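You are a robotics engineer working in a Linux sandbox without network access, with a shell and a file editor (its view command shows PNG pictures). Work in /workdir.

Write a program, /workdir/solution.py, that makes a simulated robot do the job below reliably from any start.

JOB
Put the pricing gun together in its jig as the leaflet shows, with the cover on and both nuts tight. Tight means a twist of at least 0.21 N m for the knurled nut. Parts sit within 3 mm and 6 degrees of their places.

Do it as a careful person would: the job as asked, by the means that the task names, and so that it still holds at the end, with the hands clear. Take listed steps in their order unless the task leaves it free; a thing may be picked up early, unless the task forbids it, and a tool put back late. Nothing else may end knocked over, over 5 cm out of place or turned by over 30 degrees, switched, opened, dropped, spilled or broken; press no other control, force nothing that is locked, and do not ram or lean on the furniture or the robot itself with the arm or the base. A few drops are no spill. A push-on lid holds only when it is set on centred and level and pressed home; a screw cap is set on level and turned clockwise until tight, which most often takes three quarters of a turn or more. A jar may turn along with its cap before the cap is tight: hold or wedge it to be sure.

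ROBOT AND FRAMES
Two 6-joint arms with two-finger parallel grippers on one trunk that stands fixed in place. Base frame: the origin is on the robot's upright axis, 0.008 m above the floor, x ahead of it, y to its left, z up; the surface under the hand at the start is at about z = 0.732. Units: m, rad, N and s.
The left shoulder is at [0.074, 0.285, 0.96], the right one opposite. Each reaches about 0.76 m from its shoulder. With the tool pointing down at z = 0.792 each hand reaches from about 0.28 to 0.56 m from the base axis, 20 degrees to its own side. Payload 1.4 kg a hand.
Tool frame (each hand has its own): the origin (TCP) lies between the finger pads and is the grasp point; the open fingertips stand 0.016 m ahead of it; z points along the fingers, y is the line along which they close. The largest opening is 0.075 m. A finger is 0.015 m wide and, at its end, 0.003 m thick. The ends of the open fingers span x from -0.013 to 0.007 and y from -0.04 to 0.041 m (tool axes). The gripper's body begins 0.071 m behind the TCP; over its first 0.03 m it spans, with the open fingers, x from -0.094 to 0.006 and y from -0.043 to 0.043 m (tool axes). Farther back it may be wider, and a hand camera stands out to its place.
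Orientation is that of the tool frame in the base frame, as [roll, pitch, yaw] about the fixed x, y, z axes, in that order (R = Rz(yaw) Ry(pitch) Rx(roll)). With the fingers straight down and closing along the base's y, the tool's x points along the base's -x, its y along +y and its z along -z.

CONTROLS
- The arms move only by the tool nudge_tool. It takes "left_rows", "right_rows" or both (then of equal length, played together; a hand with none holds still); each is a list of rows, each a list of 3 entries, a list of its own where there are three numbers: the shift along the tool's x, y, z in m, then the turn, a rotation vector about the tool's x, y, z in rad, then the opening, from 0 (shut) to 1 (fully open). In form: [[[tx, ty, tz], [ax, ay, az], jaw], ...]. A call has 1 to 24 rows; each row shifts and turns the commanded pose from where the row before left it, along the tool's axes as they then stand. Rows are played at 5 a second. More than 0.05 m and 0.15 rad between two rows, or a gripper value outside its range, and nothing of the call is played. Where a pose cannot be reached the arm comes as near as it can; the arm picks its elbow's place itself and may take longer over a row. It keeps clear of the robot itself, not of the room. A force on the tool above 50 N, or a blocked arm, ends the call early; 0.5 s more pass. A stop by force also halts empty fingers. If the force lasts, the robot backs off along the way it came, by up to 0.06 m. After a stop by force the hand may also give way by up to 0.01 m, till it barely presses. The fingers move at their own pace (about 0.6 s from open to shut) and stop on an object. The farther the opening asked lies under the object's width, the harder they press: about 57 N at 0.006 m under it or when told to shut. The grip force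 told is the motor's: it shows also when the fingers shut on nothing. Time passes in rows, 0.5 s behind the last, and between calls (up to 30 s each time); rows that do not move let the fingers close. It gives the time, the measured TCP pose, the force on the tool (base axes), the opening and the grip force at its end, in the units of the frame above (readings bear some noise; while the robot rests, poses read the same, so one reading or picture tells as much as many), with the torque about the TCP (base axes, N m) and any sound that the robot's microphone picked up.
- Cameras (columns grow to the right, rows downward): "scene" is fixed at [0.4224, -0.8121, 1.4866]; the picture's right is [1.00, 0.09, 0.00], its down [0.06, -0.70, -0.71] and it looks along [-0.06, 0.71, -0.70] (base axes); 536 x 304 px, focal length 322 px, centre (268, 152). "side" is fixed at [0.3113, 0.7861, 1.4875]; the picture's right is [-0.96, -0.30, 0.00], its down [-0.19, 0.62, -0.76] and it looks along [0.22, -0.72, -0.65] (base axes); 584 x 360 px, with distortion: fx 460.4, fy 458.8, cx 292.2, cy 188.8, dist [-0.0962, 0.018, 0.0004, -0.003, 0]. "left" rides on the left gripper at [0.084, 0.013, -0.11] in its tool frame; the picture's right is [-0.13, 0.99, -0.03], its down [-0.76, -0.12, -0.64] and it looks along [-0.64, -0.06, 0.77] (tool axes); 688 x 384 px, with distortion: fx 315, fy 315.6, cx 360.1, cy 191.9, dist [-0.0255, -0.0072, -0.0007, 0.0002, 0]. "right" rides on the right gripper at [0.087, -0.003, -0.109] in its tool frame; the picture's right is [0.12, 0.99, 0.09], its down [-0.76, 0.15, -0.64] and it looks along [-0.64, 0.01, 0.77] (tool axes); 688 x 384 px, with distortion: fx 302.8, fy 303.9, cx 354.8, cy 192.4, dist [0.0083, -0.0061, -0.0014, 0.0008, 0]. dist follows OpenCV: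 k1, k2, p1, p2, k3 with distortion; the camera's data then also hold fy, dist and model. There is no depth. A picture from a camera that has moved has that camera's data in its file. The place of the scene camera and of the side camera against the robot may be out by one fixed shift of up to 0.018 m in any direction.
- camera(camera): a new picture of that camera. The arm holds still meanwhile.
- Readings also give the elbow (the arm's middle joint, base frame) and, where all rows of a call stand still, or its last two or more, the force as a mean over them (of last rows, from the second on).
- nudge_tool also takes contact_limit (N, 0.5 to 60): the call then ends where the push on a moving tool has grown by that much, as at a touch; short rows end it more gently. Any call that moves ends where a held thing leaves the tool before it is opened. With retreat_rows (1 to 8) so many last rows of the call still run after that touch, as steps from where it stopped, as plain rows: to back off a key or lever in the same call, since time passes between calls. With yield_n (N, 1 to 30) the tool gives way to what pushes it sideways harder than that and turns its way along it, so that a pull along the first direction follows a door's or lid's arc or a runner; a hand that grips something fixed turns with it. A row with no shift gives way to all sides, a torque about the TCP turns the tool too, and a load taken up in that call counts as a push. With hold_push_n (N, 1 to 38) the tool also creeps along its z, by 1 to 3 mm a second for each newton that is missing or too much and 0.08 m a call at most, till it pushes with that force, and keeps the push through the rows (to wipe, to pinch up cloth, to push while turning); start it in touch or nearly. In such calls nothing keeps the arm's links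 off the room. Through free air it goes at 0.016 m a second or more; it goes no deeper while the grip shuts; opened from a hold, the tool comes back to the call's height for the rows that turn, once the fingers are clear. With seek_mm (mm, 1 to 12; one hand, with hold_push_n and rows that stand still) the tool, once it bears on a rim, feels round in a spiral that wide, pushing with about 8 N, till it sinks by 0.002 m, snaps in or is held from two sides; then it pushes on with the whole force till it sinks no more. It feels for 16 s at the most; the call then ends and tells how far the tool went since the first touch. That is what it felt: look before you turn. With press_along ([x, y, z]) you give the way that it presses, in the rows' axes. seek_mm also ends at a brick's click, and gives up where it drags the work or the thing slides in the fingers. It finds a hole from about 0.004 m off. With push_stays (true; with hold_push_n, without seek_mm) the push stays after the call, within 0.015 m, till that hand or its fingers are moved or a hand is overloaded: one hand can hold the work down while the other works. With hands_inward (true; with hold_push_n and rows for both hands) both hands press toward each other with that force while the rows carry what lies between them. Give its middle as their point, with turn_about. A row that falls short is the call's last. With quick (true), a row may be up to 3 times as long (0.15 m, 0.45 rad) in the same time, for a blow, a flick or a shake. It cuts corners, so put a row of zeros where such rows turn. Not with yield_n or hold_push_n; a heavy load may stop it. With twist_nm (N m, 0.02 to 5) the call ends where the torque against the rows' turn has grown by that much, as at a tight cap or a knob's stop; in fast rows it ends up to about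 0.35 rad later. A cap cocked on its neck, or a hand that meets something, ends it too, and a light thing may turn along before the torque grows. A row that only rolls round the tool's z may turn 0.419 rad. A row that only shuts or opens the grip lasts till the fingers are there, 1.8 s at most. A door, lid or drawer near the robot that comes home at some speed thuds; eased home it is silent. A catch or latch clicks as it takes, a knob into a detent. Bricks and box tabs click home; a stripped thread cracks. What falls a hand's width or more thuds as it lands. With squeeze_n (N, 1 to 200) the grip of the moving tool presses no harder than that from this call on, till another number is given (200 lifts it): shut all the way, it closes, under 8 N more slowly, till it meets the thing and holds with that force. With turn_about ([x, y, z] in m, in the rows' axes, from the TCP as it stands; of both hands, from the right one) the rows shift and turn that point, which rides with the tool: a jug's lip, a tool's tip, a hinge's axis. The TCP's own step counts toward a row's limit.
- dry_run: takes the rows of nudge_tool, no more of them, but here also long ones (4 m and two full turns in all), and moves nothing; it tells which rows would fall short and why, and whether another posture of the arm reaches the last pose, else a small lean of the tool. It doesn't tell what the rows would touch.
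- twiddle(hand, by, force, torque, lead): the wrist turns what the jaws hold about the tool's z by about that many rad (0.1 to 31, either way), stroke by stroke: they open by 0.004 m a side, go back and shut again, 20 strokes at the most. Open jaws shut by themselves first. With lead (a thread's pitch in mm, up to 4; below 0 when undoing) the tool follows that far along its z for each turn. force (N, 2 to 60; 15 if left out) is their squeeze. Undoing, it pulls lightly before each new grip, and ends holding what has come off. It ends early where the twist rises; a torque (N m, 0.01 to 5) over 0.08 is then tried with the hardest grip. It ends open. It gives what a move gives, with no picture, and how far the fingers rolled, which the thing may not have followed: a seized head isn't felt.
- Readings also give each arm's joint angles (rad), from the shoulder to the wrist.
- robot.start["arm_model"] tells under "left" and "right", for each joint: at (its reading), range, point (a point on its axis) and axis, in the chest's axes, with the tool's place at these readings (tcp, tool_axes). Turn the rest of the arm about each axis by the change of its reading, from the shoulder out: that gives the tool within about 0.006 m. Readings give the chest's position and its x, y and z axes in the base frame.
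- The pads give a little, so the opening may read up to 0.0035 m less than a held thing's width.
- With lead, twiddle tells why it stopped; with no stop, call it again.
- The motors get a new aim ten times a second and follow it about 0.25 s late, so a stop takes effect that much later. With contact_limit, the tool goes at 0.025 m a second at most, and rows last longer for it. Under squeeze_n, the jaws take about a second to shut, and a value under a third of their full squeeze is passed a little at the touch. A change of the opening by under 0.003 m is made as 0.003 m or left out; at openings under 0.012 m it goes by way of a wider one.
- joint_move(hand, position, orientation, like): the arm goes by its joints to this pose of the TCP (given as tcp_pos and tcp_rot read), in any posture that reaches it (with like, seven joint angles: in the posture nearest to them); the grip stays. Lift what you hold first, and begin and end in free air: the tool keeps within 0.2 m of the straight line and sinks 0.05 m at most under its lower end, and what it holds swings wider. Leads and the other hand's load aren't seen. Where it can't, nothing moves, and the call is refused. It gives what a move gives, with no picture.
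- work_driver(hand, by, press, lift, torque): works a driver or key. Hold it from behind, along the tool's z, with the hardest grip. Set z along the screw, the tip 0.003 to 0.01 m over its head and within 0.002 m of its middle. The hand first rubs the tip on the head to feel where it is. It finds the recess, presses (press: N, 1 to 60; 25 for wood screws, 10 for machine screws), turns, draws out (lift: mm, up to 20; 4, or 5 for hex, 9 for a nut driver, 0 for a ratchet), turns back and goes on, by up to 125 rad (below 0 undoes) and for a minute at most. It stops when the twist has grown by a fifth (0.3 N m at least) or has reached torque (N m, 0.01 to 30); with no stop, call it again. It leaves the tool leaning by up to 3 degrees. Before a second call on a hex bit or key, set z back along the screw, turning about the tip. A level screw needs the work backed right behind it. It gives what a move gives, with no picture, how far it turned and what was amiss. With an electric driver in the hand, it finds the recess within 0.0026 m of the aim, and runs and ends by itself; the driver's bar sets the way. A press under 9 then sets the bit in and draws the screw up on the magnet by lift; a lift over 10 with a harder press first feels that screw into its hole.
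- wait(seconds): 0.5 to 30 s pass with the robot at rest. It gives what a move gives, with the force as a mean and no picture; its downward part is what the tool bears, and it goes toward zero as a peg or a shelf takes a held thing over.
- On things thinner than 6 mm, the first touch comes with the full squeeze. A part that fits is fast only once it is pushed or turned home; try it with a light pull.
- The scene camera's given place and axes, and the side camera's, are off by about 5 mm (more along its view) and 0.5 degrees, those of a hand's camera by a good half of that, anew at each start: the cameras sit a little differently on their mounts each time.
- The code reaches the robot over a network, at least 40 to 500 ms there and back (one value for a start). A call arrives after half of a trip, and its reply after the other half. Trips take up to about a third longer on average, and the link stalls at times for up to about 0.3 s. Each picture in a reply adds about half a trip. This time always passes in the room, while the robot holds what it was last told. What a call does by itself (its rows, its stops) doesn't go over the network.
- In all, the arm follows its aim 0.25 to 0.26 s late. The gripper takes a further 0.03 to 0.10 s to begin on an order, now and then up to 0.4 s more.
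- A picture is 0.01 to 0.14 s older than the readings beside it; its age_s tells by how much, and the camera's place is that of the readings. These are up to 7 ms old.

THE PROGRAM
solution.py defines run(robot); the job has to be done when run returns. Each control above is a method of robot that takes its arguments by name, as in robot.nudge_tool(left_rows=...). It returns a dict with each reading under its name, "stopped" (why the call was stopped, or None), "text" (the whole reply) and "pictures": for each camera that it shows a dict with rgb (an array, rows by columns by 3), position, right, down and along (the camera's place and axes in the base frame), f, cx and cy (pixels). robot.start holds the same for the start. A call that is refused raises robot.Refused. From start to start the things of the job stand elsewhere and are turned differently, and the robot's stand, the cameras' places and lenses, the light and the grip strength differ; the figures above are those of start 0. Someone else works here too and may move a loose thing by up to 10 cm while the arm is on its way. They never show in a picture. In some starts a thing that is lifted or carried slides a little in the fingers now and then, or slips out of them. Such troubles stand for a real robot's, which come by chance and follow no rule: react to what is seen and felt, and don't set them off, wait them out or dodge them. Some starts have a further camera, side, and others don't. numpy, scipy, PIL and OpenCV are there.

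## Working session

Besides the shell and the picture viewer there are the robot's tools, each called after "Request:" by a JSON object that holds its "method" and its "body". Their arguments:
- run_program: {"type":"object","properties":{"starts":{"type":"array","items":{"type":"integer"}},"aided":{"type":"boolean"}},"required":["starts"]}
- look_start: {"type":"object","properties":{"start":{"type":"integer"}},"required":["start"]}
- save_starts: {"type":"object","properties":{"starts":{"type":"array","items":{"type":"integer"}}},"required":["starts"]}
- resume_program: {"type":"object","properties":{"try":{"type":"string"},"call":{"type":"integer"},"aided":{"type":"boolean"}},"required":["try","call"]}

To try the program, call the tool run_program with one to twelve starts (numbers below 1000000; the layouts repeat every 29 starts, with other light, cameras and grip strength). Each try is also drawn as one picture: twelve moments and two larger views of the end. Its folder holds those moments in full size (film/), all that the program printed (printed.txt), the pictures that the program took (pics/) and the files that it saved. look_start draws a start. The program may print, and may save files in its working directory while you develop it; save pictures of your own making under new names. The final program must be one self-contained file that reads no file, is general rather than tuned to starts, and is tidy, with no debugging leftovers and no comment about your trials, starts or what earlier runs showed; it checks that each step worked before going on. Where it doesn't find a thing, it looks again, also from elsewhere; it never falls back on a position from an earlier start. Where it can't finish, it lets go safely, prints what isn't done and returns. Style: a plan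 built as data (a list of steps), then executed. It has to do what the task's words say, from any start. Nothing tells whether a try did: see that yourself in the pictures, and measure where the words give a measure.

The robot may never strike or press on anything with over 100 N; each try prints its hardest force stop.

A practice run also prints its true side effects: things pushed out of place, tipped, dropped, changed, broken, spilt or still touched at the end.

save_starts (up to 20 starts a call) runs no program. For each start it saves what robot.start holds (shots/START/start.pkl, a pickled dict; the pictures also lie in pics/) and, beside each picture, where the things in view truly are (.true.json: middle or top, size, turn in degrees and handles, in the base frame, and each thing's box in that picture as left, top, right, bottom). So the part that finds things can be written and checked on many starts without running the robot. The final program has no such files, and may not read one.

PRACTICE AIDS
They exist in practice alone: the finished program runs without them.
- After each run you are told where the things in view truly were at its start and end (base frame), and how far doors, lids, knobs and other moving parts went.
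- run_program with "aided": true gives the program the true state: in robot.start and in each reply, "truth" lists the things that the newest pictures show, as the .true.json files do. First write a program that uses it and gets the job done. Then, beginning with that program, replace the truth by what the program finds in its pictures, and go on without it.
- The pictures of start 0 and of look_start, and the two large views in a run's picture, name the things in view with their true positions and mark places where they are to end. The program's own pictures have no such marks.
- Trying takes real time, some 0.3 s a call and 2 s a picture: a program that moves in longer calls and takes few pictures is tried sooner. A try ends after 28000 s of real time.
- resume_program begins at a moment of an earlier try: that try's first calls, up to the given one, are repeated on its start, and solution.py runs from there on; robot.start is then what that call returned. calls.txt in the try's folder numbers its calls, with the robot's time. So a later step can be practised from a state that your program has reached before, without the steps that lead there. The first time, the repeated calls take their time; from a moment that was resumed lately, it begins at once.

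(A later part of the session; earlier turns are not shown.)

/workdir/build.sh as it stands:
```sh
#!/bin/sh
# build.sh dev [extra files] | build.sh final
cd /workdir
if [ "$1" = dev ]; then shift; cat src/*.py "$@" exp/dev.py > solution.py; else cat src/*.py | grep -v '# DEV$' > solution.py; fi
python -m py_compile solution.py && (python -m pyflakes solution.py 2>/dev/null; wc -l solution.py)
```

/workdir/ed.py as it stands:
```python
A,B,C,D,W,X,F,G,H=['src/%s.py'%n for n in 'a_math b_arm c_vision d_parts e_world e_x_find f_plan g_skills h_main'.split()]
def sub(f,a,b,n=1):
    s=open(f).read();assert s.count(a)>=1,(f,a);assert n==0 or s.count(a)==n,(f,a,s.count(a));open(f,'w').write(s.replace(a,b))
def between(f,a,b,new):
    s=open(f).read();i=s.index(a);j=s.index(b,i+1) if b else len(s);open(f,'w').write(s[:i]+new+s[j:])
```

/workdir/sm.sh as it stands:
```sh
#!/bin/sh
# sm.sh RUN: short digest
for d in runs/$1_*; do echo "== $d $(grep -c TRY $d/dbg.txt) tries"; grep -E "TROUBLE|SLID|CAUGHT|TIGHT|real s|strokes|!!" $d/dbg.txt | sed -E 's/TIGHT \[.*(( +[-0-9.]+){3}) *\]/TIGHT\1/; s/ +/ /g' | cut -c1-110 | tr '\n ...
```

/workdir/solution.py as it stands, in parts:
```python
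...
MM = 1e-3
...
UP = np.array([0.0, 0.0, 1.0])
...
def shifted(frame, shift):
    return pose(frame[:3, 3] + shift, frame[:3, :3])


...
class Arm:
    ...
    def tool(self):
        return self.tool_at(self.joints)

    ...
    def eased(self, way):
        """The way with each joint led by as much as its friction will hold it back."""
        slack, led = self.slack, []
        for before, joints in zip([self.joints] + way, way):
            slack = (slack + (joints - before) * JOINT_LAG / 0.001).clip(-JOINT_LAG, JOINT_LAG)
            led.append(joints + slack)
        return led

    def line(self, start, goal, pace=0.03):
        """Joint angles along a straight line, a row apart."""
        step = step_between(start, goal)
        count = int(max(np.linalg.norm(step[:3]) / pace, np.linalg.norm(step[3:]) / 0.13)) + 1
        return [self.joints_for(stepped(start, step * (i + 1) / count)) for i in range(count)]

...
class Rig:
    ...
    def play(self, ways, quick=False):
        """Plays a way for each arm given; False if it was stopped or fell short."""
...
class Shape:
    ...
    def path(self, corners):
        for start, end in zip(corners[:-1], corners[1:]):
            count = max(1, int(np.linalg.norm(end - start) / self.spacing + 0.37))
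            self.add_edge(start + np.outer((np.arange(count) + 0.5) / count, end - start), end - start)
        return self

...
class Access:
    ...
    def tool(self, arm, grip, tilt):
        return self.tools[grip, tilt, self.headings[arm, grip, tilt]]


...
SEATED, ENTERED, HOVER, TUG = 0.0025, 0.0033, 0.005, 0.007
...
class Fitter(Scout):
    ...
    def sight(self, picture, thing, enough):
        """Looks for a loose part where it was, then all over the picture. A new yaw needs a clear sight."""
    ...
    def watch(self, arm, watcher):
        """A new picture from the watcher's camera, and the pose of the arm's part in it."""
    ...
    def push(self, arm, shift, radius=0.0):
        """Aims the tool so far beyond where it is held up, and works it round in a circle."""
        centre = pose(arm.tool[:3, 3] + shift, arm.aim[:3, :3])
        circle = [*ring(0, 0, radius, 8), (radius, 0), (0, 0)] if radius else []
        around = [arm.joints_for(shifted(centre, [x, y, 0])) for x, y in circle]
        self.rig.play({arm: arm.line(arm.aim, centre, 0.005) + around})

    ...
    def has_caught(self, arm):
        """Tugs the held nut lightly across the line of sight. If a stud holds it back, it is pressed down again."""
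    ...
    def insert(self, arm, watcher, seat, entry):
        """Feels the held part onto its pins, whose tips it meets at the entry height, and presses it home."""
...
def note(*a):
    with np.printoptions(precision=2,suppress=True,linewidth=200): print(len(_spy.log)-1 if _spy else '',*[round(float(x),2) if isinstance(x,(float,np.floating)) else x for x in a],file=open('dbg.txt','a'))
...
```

Request:
{"method": "run_program", "body": {"starts": [1065,1070,1075,1076,1077,1078,1079,1080], "aided": true}}

```text
start 1065: the program ran to its end; ended at 625 s after 403 calls; force stops 0; side effects: none; picture: runs/036_start1065/film.png
truly, at the start (base frame, m): price label roll middle [0.494, -0.229, 0.765], turned -161.0 degrees; guide roller middle [0.589, -0.072, 0.76], turned -65.0 degrees; feed wheel middle [0.484, -0.147, 0.769], turned 163.0 degrees; ink roller middle [0.565, -0.038, 0.76], turned 32.0 degrees; print head middle [0.503, 0.374, 0.769], turned 107.0 degrees; trigger lever middle [0.392, 0.384, 0.769], turned -100.0 degrees; pricing gun cover middle [0.275, 0.25, 0.767], turned -92.0 degrees; knurled nut middle [0.494, -0.082, 0.765], turned -83.0 degrees; knurled nut middle [0.314, -0.184, 0.765], turned 11.0 degrees; pricing gun parts board middle [0.389, 0.12, 0.758], turned -89.0 degrees; pricing gun shell middle [0.45, 0.12, 0.777], turned -89.0 degrees
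truly, at the end (base frame, m): price label roll middle [0.482, 0.14, 0.773], turned -90.0 degrees; guide roller middle [0.481, 0.188, 0.773], turned -21.0 degrees; feed wheel middle [0.411, 0.185, 0.773], turned -136.0 degrees; ink roller middle [0.406, 0.225, 0.773], turned 57.0 degrees; print head middle [0.449, 0.212, 0.773], turned -87.0 degrees; trigger lever middle [0.427, 0.09, 0.773], turned -88.0 degrees; pricing gun cover middle [0.448, 0.122, 0.779], turned -89.0 degrees; knurled nut middle [0.451, 0.174, 0.795], turned -103.0 degrees; knurled nut middle [0.476, 0.025, 0.795], turned -70.0 degrees; pricing gun parts board middle [0.387, 0.121, 0.758], turned -89.0 degrees; pricing gun shell middle [0.449, 0.121, 0.777], turned -89.0 degrees
find the jig and the parts
lay the nuts ready
fit the print head
fit the ink roller
fit the feed wheel
  the fingers did not close on the feed wheel
fit the label roll
fit the guide roller
fit the trigger
put the cover on
  the cover slipped out of the fingers
screw on the nut at the head
  the nut takes a twist of 0.48 N m
screw on the nut at the handle
  the nut takes a twist of 0.44 N m
set the trigger straight
take the hands clear
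The pricing gun is together, with both nuts tight.

start 1070: the program ran to its end; ended at 714 s after 430 calls; force stops 0; side effects: none; picture: runs/036_start1070/film.png
truly, at the start (base frame, m): price label roll middle [0.468, -0.306, 0.748], turned 103.0 degrees; guide roller middle [0.459, -0.124, 0.756], turned 161.0 degrees; feed wheel middle [0.623, -0.206, 0.753], turned 161.0 degrees; ink roller middle [0.502, -0.191, 0.756], turned -104.0 degrees; print head middle [0.555, 0.362, 0.756], turned 139.0 degrees; trigger lever middle [0.551, 0.262, 0.756], turned -59.0 degrees; pricing gun cover middle [0.359, 0.165, 0.755], turned -110.0 degrees; knurled nut middle [0.499, -0.158, 0.753], turned -116.0 degrees; knurled nut middle [0.587, -0.125, 0.753], turned 44.0 degrees; pricing gun parts board middle [0.464, 0.079, 0.746], turned -91.0 degrees; pricing gun shell middle [0.525, 0.077, 0.765], turned -91.0 degrees
truly, at the end (base frame, m): price label roll middle [0.56, 0.094, 0.76], turned 166.0 degrees; guide roller middle [0.562, 0.142, 0.76], turned -177.0 degrees; feed wheel middle [0.491, 0.142, 0.76], turned -152.0 degrees; ink roller middle [0.488, 0.182, 0.76], turned -78.0 degrees; print head middle [0.53, 0.168, 0.76], turned -90.0 degrees; trigger lever middle [0.502, 0.046, 0.76], turned -92.0 degrees; pricing gun cover middle [0.527, 0.077, 0.766], turned -92.0 degrees; knurled nut middle [0.548, -0.02, 0.782], turned 70.0 degrees; knurled nut middle [0.531, 0.129, 0.782], turned -112.0 degrees; pricing gun parts board middle [0.465, 0.079, 0.746], turned -91.0 degrees; pricing gun shell middle [0.526, 0.076, 0.765], turned -92.0 degrees
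find the jig and the parts
lay the nuts ready
fit the print head
fit the ink roller
fit the feed wheel
fit the label roll
fit the guide roller
fit the trigger
put the cover on
screw on the nut at the head
  the nut takes a twist of 0.43 N m
screw on the nut at the handle
  the nut takes a twist of 0.41 N m
set the trigger straight
take the hands clear
The pricing gun is together, with both nuts tight.

start 1075: the program ran to its end; ended at 582 s after 412 calls; force stops 0; side effects: none; picture: runs/036_start1075/film.png
truly, at the start (base frame, m): price label roll middle [0.542, -0.17, 0.752], turned -172.0 degrees; guide roller middle [0.683, -0.111, 0.743], turned 166.0 degrees; feed wheel middle [0.402, -0.123, 0.752], turned 19.0 degrees; ink roller middle [0.377, -0.01, 0.752], turned 96.0 degrees; print head middle [0.496, 0.428, 0.752], turned -69.0 degrees; trigger lever middle [0.533, 0.335, 0.752], turned -174.0 degrees; pricing gun cover middle [0.378, 0.267, 0.75], turned 72.0 degrees; knurled nut middle [0.461, -0.253, 0.74], turned 53.0 degrees; knurled nut middle [0.687, 0.029, 0.74], turned 75.0 degrees; pricing gun parts board middle [0.468, 0.125, 0.741], turned -83.0 degrees; pricing gun shell middle [0.527, 0.13, 0.76], turned -83.0 degrees; pen pot middle [0.606, -0.344, 0.782], turned -94.0 degrees; spray bottle middle [0.312, 0.647, 0.868], turned -48.0 degrees
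truly, at the end (base frame, m): price label roll middle [0.558, 0.152, 0.755], turned -97.0 degrees; feed wheel middle [0.485, 0.189, 0.755], turned 87.0 degrees; print head middle [0.519, 0.219, 0.755], turned -84.0 degrees; trigger lever middle [0.509, 0.098, 0.755], turned -83.0 degrees; pricing gun cover middle [0.528, 0.13, 0.761], turned -84.0 degrees; knurled nut middle [0.564, 0.04, 0.777], turned -136.0 degrees; knurled nut middle [0.525, 0.182, 0.777], turned -155.0 degrees; spray bottle middle [0.312, 0.647, 0.868], turned -48.0 degrees; pricing gun parts board middle [0.468, 0.125, 0.741], turned -83.0 degrees; pricing gun shell middle [0.528, 0.13, 0.76], turned -84.0 degrees; pen pot middle [0.606, -0.344, 0.782], turned -94.0 degrees
find the jig and the parts
lay the nuts ready
fit the print head
fit the ink roller
fit the feed wheel
fit the label roll
fit the guide roller
fit the trigger
put the cover on
screw on the nut at the head
  the nut takes a twist of 0.42 N m
screw on the nut at the handle
  the nut takes a twist of 0.42 N m
set the trigger straight
take the hands clear
The pricing gun is together, with both nuts tight.

start 1076: the program ran to its end; ended at 601 s after 305 calls; force stops 0; side effects: none; picture: runs/036_start1076/film.png
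truly, at the start (base frame, m): price label roll middle [0.514, -0.22, 0.751], turned 119.0 degrees; guide roller middle [0.314, -0.392, 0.742], turned 133.0 degrees; feed wheel middle [0.456, -0.259, 0.751], turned 163.0 degrees; ink roller middle [0.451, -0.325, 0.751], turned -54.0 degrees; print head middle [0.515, 0.139, 0.751], turned 94.0 degrees; trigger lever middle [0.461, 0.251, 0.751], turned -11.0 degrees; pricing gun cover middle [0.327, 0.108, 0.749], turned 72.0 degrees; knurled nut middle [0.477, -0.389, 0.738], turned 34.0 degrees; knurled nut middle [0.39, -0.421, 0.738], turned 150.0 degrees; pricing gun parts board middle [0.395, -0.036, 0.74], turned -89.0 degrees; pricing gun shell middle [0.457, -0.037, 0.759], turned -89.0 degrees; pen pot middle [0.254, -0.483, 0.78], turned 67.0 degrees; yellow t-shirt middle [0.711, -0.374, 0.768], its own corners (two of the hem, then the upper outer ends) [[0.627, -0.365, 0.733], [0.717, -0.347, 0.733], [0.728, -0.476, 0.732], [0.652, -0.301, 0.733]], the middle of its top edge [0.799, -0.443, 0.738], 17% lying open
truly, at the end (base frame, m): price label roll middle [0.492, -0.017, 0.755], turned 112.0 degrees; guide roller middle [0.492, 0.032, 0.755], turned -83.0 degrees; feed wheel middle [0.419, 0.03, 0.755], turned -134.0 degrees; ink roller middle [0.415, 0.071, 0.755], turned -8.0 degrees; print head middle [0.458, 0.057, 0.755], turned -89.0 degrees; trigger lever middle [0.434, -0.068, 0.755], turned -90.0 degrees; pricing gun cover middle [0.458, -0.035, 0.761], turned -90.0 degrees; knurled nut middle [0.484, -0.134, 0.777], turned 82.0 degrees; knurled nut middle [0.46, 0.018, 0.777], turned -37.0 degrees; pen pot middle [0.254, -0.483, 0.78], turned 67.0 degrees; pricing gun parts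 board middle [0.395, -0.036, 0.74], turned -89.0 degrees; pricing gun leaflet middle [0.695, 0.303, 0.861], turned -86.0 degrees; pricing gun shell middle [0.457, -0.036, 0.759], turned -90.0 degrees
find the jig and the parts
lay the nuts ready
fit the print head
fit the ink roller
fit the feed wheel
fit the label roll
fit the guide roller
fit the trigger
put the cover on
screw on the nut at the head
  the nut takes a twist of 0.48 N m
screw on the nut at the handle
  the nut takes a twist of 0.42 N m
set the trigger straight
take the hands clear
The pricing gun is together, with both nuts tight.

start 1077: the program ran to its end; ended at 593 s after 390 calls; force stops 0; side effects: none; picture: runs/036_start1077/film.png
truly, at the start (base frame, m): price label roll middle [0.364, -0.245, 0.756], turned -60.0 degrees; guide roller middle [0.614, -0.325, 0.748], turned 74.0 degrees; feed wheel middle [0.633, -0.134, 0.748], turned 102.0 degrees; ink roller middle [0.5, -0.337, 0.748], turned -67.0 degrees; print head middle [0.507, 0.257, 0.756], turned -79.0 degrees; trigger lever middle [0.523, 0.339, 0.756], turned 163.0 degrees; pricing gun cover middle [0.34, 0.172, 0.755], turned -97.0 degrees; knurled nut middle [0.422, -0.103, 0.752], turned 83.0 degrees; knurled nut middle [0.656, -0.068, 0.744], turned -57.0 degrees; pricing gun parts board middle [0.437, 0.058, 0.746], turned -84.0 degrees; pricing gun shell middle [0.497, 0.063, 0.765], turned -84.0 degrees
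truly, at the end (base frame, m): price label roll middle [0.529, 0.084, 0.76], turned -97.0 degrees; guide roller middle [0.524, 0.132, 0.76], turned 134.0 degrees; feed wheel middle [0.455, 0.123, 0.76], turned 134.0 degrees; ink roller middle [0.447, 0.162, 0.76], turned -18.0 degrees; trigger lever middle [0.478, 0.03, 0.76], turned -84.0 degrees; pricing gun cover middle [0.498, 0.062, 0.766], turned -84.0 degrees; knurled nut middle [0.495, 0.116, 0.781], turned 128.0 degrees; knurled nut middle [0.532, -0.029, 0.782], turned -37.0 degrees; spray bottle middle [0.272, 0.58, 0.872], turned 176.0 degrees; pricing gun parts board middle [0.437, 0.058, 0.746], turned -84.0 degrees; pricing gun shell middle [0.497, 0.063, 0.765], turned -84.0 degrees
find the jig and the parts
lay the nuts ready
fit the print head
fit the ink roller
fit the feed wheel
fit the label roll
fit the guide roller
fit the trigger
put the cover on
screw on the nut at the head
  the nut takes a twist of 0.44 N m
screw on the nut at the handle
  the nut takes a twist of 0.48 N m
set the trigger straight
take the hands clear
The pricing gun is together, with both nuts tight.

start 1078: the program ran to its end; ended at 490 s after 313 calls; force stops 0; side effects: none; picture: runs/036_start1078/film.png
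truly, at the start (base frame, m): price label roll middle [0.35, -0.196, 0.756], turned 175.0 degrees; guide roller middle [0.323, -0.055, 0.756], turned -154.0 degrees; feed wheel middle [0.312, 0.0, 0.756], turned 83.0 degrees; ink roller middle [0.466, -0.142, 0.756], turned -150.0 degrees; print head middle [0.535, 0.252, 0.756], turned -48.0 degrees; trigger lever middle [0.394, 0.339, 0.756], turned 118.0 degrees; pricing gun cover middle [0.271, 0.348, 0.754], turned -89.0 degrees; knurled nut middle [0.558, -0.243, 0.743], turned -175.0 degrees; knurled nut middle [0.522, -0.05, 0.752], turned -61.0 degrees; pricing gun parts board middle [0.399, 0.112, 0.745], turned -84.0 degrees; pricing gun shell middle [0.461, 0.117, 0.764], turned -84.0 degrees; pricing gun leaflet middle [0.685, 0.443, 0.861], turned -87.0 degrees
truly, at the end (base frame, m): price label roll middle [0.493, 0.14, 0.759], turned -127.0 degrees; guide roller middle [0.489, 0.188, 0.759], turned -122.0 degrees; feed wheel middle [0.418, 0.18, 0.759], turned 140.0 degrees; ink roller middle [0.41, 0.22, 0.759], turned -117.0 degrees; print head middle [0.454, 0.21, 0.759], turned -85.0 degrees; trigger lever middle [0.441, 0.084, 0.759], turned -85.0 degrees; pricing gun cover middle [0.46, 0.118, 0.766], turned -85.0 degrees; knurled nut middle [0.459, 0.171, 0.782], turned -43.0 degrees; knurled nut middle [0.496, 0.022, 0.782], turned 33.0 degrees; pricing gun parts board middle [0.399, 0.112, 0.745], turned -84.0 degrees; pricing gun shell middle [0.461, 0.117, 0.764], turned -85.0 degrees; pricing gun leaflet middle [0.685, 0.443, 0.861], turned -87.0 degrees
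find the jig and the parts
lay the nuts ready
fit the print head
fit the ink roller
fit the feed wheel
fit the label roll
fit the guide roller
fit the trigger
put the cover on
screw on the nut at the head
  the nut takes a twist of 0.45 N m
screw on the nut at the handle
  the nut takes a twist of 0.50 N m
set the trigger straight
take the hands clear
The pricing gun is together, with both nuts tight.

start 1079: the program ran to its end; ended at 494 s after 322 calls; force stops 0; side effects: none; picture: runs/036_start1079/film.png
truly, at the start (base frame, m): price label roll middle [0.352, -0.342, 0.754], turned 17.0 degrees; guide roller middle [0.49, -0.279, 0.756], turned 179.0 degrees; feed wheel middle [0.531, -0.361, 0.747], turned 121.0 degrees; ink roller middle [0.349, -0.274, 0.756], turned -44.0 degrees; print head middle [0.535, 0.316, 0.756], turned 82.0 degrees; trigger lever middle [0.411, 0.246, 0.756], turned 121.0 degrees; pricing gun cover middle [0.288, 0.144, 0.755], turned -106.0 degrees; knurled nut middle [0.379, -0.177, 0.752], turned 71.0 degrees; knurled nut middle [0.456, -0.198, 0.752], turned 0.0 degrees; pricing gun parts board middle [0.42, 0.004, 0.746], turned -88.0 degrees; pricing gun shell middle [0.482, 0.005, 0.765], turned -88.0 degrees; pen pot middle [0.707, 0.009, 0.786], turned 34.0 degrees
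truly, at the end (base frame, m): price label roll middle [0.515, 0.025, 0.76], turned 98.0 degrees; guide roller middle [0.513, 0.073, 0.76], turned -120.0 degrees; feed wheel middle [0.442, 0.069, 0.76], turned 172.0 degrees; print head middle [0.48, 0.097, 0.76], turned -87.0 degrees; trigger lever middle [0.46, -0.026, 0.76], turned -88.0 degrees; pricing gun cover middle [0.482, 0.006, 0.766], turned -88.0 degrees; knurled nut middle [0.511, -0.09, 0.782], turned 60.0 degrees; knurled nut middle [0.483, 0.059, 0.782], turned 13.0 degrees; spray bottle middle [0.446, 0.538, 0.872], turned -60.0 degrees; pricing gun parts board middle [0.42, 0.004, 0.746], turned -88.0 degrees; pricing gun shell middle [0.482, 0.006, 0.765], turned -88.0 degrees
find the jig and the parts
lay the nuts ready
fit the print head
  the print head is not where it was
fit the ink roller
fit the feed wheel
fit the label roll
fit the guide roller
fit the trigger
put the cover on
screw on the nut at the head
  the nut takes a twist of 0.41 N m
screw on the nut at the handle
  the nut takes a twist of 0.47 N m
set the trigger straight
take the hands clear
The pricing gun is together, with both nuts tight.

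start 1080: the program ran to its end; ended at 589 s after 334 calls; force stops 0; side effects: none; picture: runs/036_start1080/film.png
truly, at the start (base frame, m): price label roll middle [0.494, -0.202, 0.754], turned -154.0 degrees; guide roller middle [0.625, -0.296, 0.754], turned 52.0 degrees; feed wheel middle [0.62, -0.24, 0.754], turned 43.0 degrees; ink roller middle [0.529, -0.275, 0.754], turned 18.0 degrees; print head middle [0.533, 0.309, 0.754], turned -95.0 degrees; trigger lever middle [0.441, 0.222, 0.754], turned -56.0 degrees; pricing gun cover middle [0.346, 0.145, 0.753], turned -98.0 degrees; knurled nut middle [0.414, -0.172, 0.75], turned -93.0 degrees; knurled nut middle [0.362, -0.286, 0.75], turned 87.0 degrees; pricing gun parts board middle [0.443, -0.006, 0.743], turned -85.0 degrees; pricing gun shell middle [0.504, -0.002, 0.763], turned -85.0 degrees; spray bottle middle [0.37, -0.549, 0.87], turned -47.0 degrees
truly, at the end (base frame, m): price label roll middle [0.539, 0.019, 0.758], turned -141.0 degrees; guide roller middle [0.535, 0.067, 0.758], turned 106.0 degrees; feed wheel middle [0.464, 0.06, 0.758], turned 96.0 degrees; ink roller middle [0.457, 0.1, 0.758], turned 55.0 degrees; print head middle [0.5, 0.09, 0.758], turned -86.0 degrees; trigger lever middle [0.485, -0.035, 0.758], turned -86.0 degrees; pricing gun cover middle [0.507, -0.002, 0.764], turned -86.0 degrees; knurled nut middle [0.539, -0.097, 0.78], turned -1.0 degrees; knurled nut middle [0.505, 0.051, 0.78], turned 126.0 degrees; spray bottle middle [0.37, -0.549, 0.87], turned -47.0 degrees; pricing gun parts board middle [0.444, -0.006, 0.743], turned -85.0 degrees; pricing gun shell middle [0.506, -0.002, 0.763], turned -86.0 degrees
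find the jig and the parts
lay the nuts ready
fit the print head
fit the ink roller
fit the feed wheel
fit the label roll
fit the guide roller
fit the trigger
put the cover on
screw on the nut at the head
  the nut takes a twist of 0.44 N m
screw on the nut at the handle
  the nut takes a twist of 0.51 N m
set the trigger straight
take the hands clear
The pricing gun is together, with both nuts tight.
```

```bash
cd /workdir && export OMP_NUM_THREADS=1; python exp/fin.py 036; grep -h TUG runs/036_*/dbg.txt | tr '\n' '|'; echo; ./sm.sh 036
```

```text
036_start1065 9 worst cover 2.0 yaw 2 tilt 0 | trigger [-0.2  0.6  0.6] 1 | shell 1.0 0 | board 2.2 0
036_start1070 9 worst cover 1.5 yaw 2 tilt 0 | trigger [0.  0.2 0.6] 0 | shell 1.0 -1 | board 1.0 0
036_start1075 9 worst nut 1.8 yaw 1 tilt 0 | trigger [-0.2  0.4  0.7] 1 | shell 1.0 -1 | board 0.0 0
036_start1076 9 worst cover 1.8 yaw 1 tilt 0 | trigger [0.6 0.6 0.6] 0 | shell 1.0 -1 | board 0.0 0
036_start1077 9 worst cover 1.5 yaw 0 tilt 0 | trigger [ 0.4  0.6 -0.3] 0 | shell 0.0 0 | board 0.0 0
036_start1078 9 worst cover 1.4 yaw 0 tilt 0 | trigger [-0.1  0.8  0.6] 0 | shell 0.0 -1 | board 0.0 0
036_start1079 9 worst label roll 0.9 yaw 1 tilt 0 | trigger [ 0.3  0.2 -0.4] 0 | shell 1.0 0 | board 0.0 0
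036_start1080 9 worst cover 1.6 yaw 0 tilt 0 | trigger [0.4 0.1 0.6] 0 | shell 1.0 -1 | board 1.0 0
276  TUG 0.04 2.89 True|340  TUG -0.29 2.62 True|266  TUG 0.04 1.64 True|344  TUG 0.09 3.56 True|258  TUG 0.16 3.56 True|333  TUG 0.12 3.67 True|200  TUG -0.15 1.4 True|259  TUG -0.06 2.23 True|223  TUG -0.03 2.43 True|310  TUG 0.06 2.9 True|207  TUG -0.05 3.68 True|266  TUG 0.02 0.9 True|218  TUG -0.12 1.61 True|276  TUG -0.97 3.21 True|191  TUG -0.0 3.2 True|273  TUG -0.4 2.8 True|
== runs/036_start1065 9 tries
98 TROUBLE the fingers did not close on the feed wheel|222 !! ['stopped in row 7 (left hand): the held thing left the tool; the commanded pose is now the measured on|222 TROUBLE the cover slipped out of the fingers|279 strokes left 210.0 -0.0|317 TIGHT 0.31 0.34 0.62 39.15|343 strokes left 210.0 10.0|397 TIGHT 0.38 0.34 0.54 39.15|403 real s 1214.98 cpu 41.92|
== runs/036_start1070 10 tries
270 strokes left 160.0 20.0|319 TIGHT 0.2 0.4 0.45 41.35|347 strokes right 110.0 30.0|424 TIGHT 0.23 0.4 0.42 41.3|430 real s 1387.01 cpu 46.63|
== runs/036_start1075 9 tries
37 SLID|153 SLID|261 strokes left 210.0 5.0|311 TIGHT 0.28 0.33 0.51 42.27|336 strokes left 130.0 35.0|407 TIGHT 0.36 0.36 0.49 42.64|412 real s 1214.5 cpu 35.55|
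== runs/036_start1076 10 tries
203 strokes left 210.0 10.0|238 TIGHT 0.29 0.44 0.53 37.25|262 strokes right 170.0 5.0|300 TIGHT 0.31 0.45 0.39 36.2|305 real s 1080.5 cpu 28.85|
== runs/036_start1077 11 tries
226 strokes left 210.0 10.0|283 TIGHT 0.32 0.34 0.53 43.62|313 strokes right 130.0 25.0|384 TIGHT 0.29 0.44 0.52 43.96|390 real s 1196.95 cpu 36.14|
== runs/036_start1078 9 tries
210 strokes left 210.0 5.0|245 TIGHT 0.34 0.42 0.47 37.7|269 strokes left 180.0 15.0|308 TIGHT 0.32 0.44 0.56 38.45|313 real s 1038.53 cpu 32.96|
== runs/036_start1079 9 tries
30 TROUBLE the print head is not where it was|221 strokes left 220.0 10.0|254 TIGHT 0.31 0.48 0.34 39.0|279 strokes right 160.0 10.0|317 TIGHT 0.27 0.42 0.52 34.26|322 real s 1021.53 cpu 39.96|
== runs/036_start1080 9 tries
195 strokes left 210.0 10.0|250 TIGHT 0.33 0.41 0.48 42.72|276 strokes right 160.0 15.0|329 TIGHT 0.35 0.41 0.61 42.65|334 real s 1246.2 cpu 30.26|
```

```bash
cd /workdir && cat > /tmp/e.py <<'EOF'
import sys; sys.path.insert(0,'/workdir')
from ed import *
between(G,"    def has_caught(self","    def insert(self",'''    def has_caught(self, arm):
        """Tugs the held nut lightly across the line of sight. If a stud holds it back, it is pressed down again."""
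        first, part = self.watch(arm, arm)
        start, across, before = arm.tool, arm.tool[:3, 1], part - self.world.shell
        self.rig.play({arm: arm.eased(arm.line(start, shifted(start, across * TUG + UP * MM), 0.005))})
        second, part = self.watch(arm, arm)
        note(" TUG", (part - self.world.shell - before)[:3, 3] @ across * 1e3, first.anchored, second.anchored)  # DEV
        if first.anchored and second.anchored and (part - self.world.shell - before)[:3, 3] @ across > 0.4 * TUG:
            return False
        self.push(arm, (start - arm.tool)[:3, 3] - UP * 0.007)
        return True

''')
EOF
python /tmp/e.py && ./build.sh final && awk 'length>120' solution.py; grep -n "note(\|_spy\|DEV" solution.py; cp solution.py final_v3.py; diff final_v2.py final_v3.py
```

```text
1976 solution.py
1669c1669,1670
< SEATED, ENTERED, HOVER = 0.0025, 0.0033, 0.005
---
> SEATED, ENTERED, HOVER, TUG = 0.0025, 0.0033, 0.005, 0.007
> GAPS_WHEN_PRESSED = {NUT: 0.0015, COVER: 0.005}
1804c1805
<             if centred and depth > ENTERED and height < 2.5 * SEATED and (count or thing.kind is not NUT):
---
>             if centred and depth > ENTERED and height < 2.5 * SEATED and (count or thing.kind not in GAPS_WHEN_PRESSED):
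1806c1807
<                 if gap < (0.0015 if thing.kind is NUT else SEATED):
---
>                 if gap < GAPS_WHEN_PRESSED.get(thing.kind, SEATED):
1814a1816,1826
>     def has_caught(self, arm):
>         """Tugs the held nut lightly across the line of sight. If a stud holds it back, it is pressed down again."""
>         first, part = self.watch(arm, arm)
>         start, across, before = arm.tool, arm.tool[:3, 1], part - self.world.shell
>         self.rig.play({arm: arm.eased(arm.line(start, shifted(start, across * TUG + UP * MM), 0.005))})
>         second, part = self.watch(arm, arm)
>         if first.anchored and second.anchored and (part - self.world.shell - before)[:3, 3] @ across > 0.4 * TUG:
>             return False
>         self.push(arm, (start - arm.tool)[:3, 3] - UP * 0.007)
>         return True
> 
1821c1833,1834
<             if not misses:
---
>             may_be_on = not misses or (np.linalg.norm(misses[-1][:2]) < 0.005 and misses[-1][2] > 0.0012)
>             if (may_be_on and self.has_caught(arm)) if kind is NUT else not misses:
1823c1836,1837
<             miss = misses[-1]
---
>             if not misses:
>                 break
1825,1830c1839,1841
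<             may_have_caught = kind is NUT and np.linalg.norm(miss[:2]) < 0.005 and miss[2] > 0.0012
<             lift = 0.007 if may_have_caught else 0.007 + miss[2]
<             self.rig.play({arm: arm.eased(arm.line(arm.tool, shifted(arm.tool, UP * lift), 0.008))})
<             if may_have_caught and self.watch(arm, watcher)[1][2, 3] < world.in_shell(*seat[:2], entry)[2, 3] - 0.0015:
<                 return self.push(arm, -UP * 0.01)
<             if len(misses) == 4 and miss[2] > 0.006:
---
>             depth = misses[-1][2]
>             self.rig.play({arm: arm.eased(arm.line(arm.tool, shifted(arm.tool, UP * (depth + 0.007)), 0.008))})
>             if len(misses) == 4 and depth > 0.006:
```

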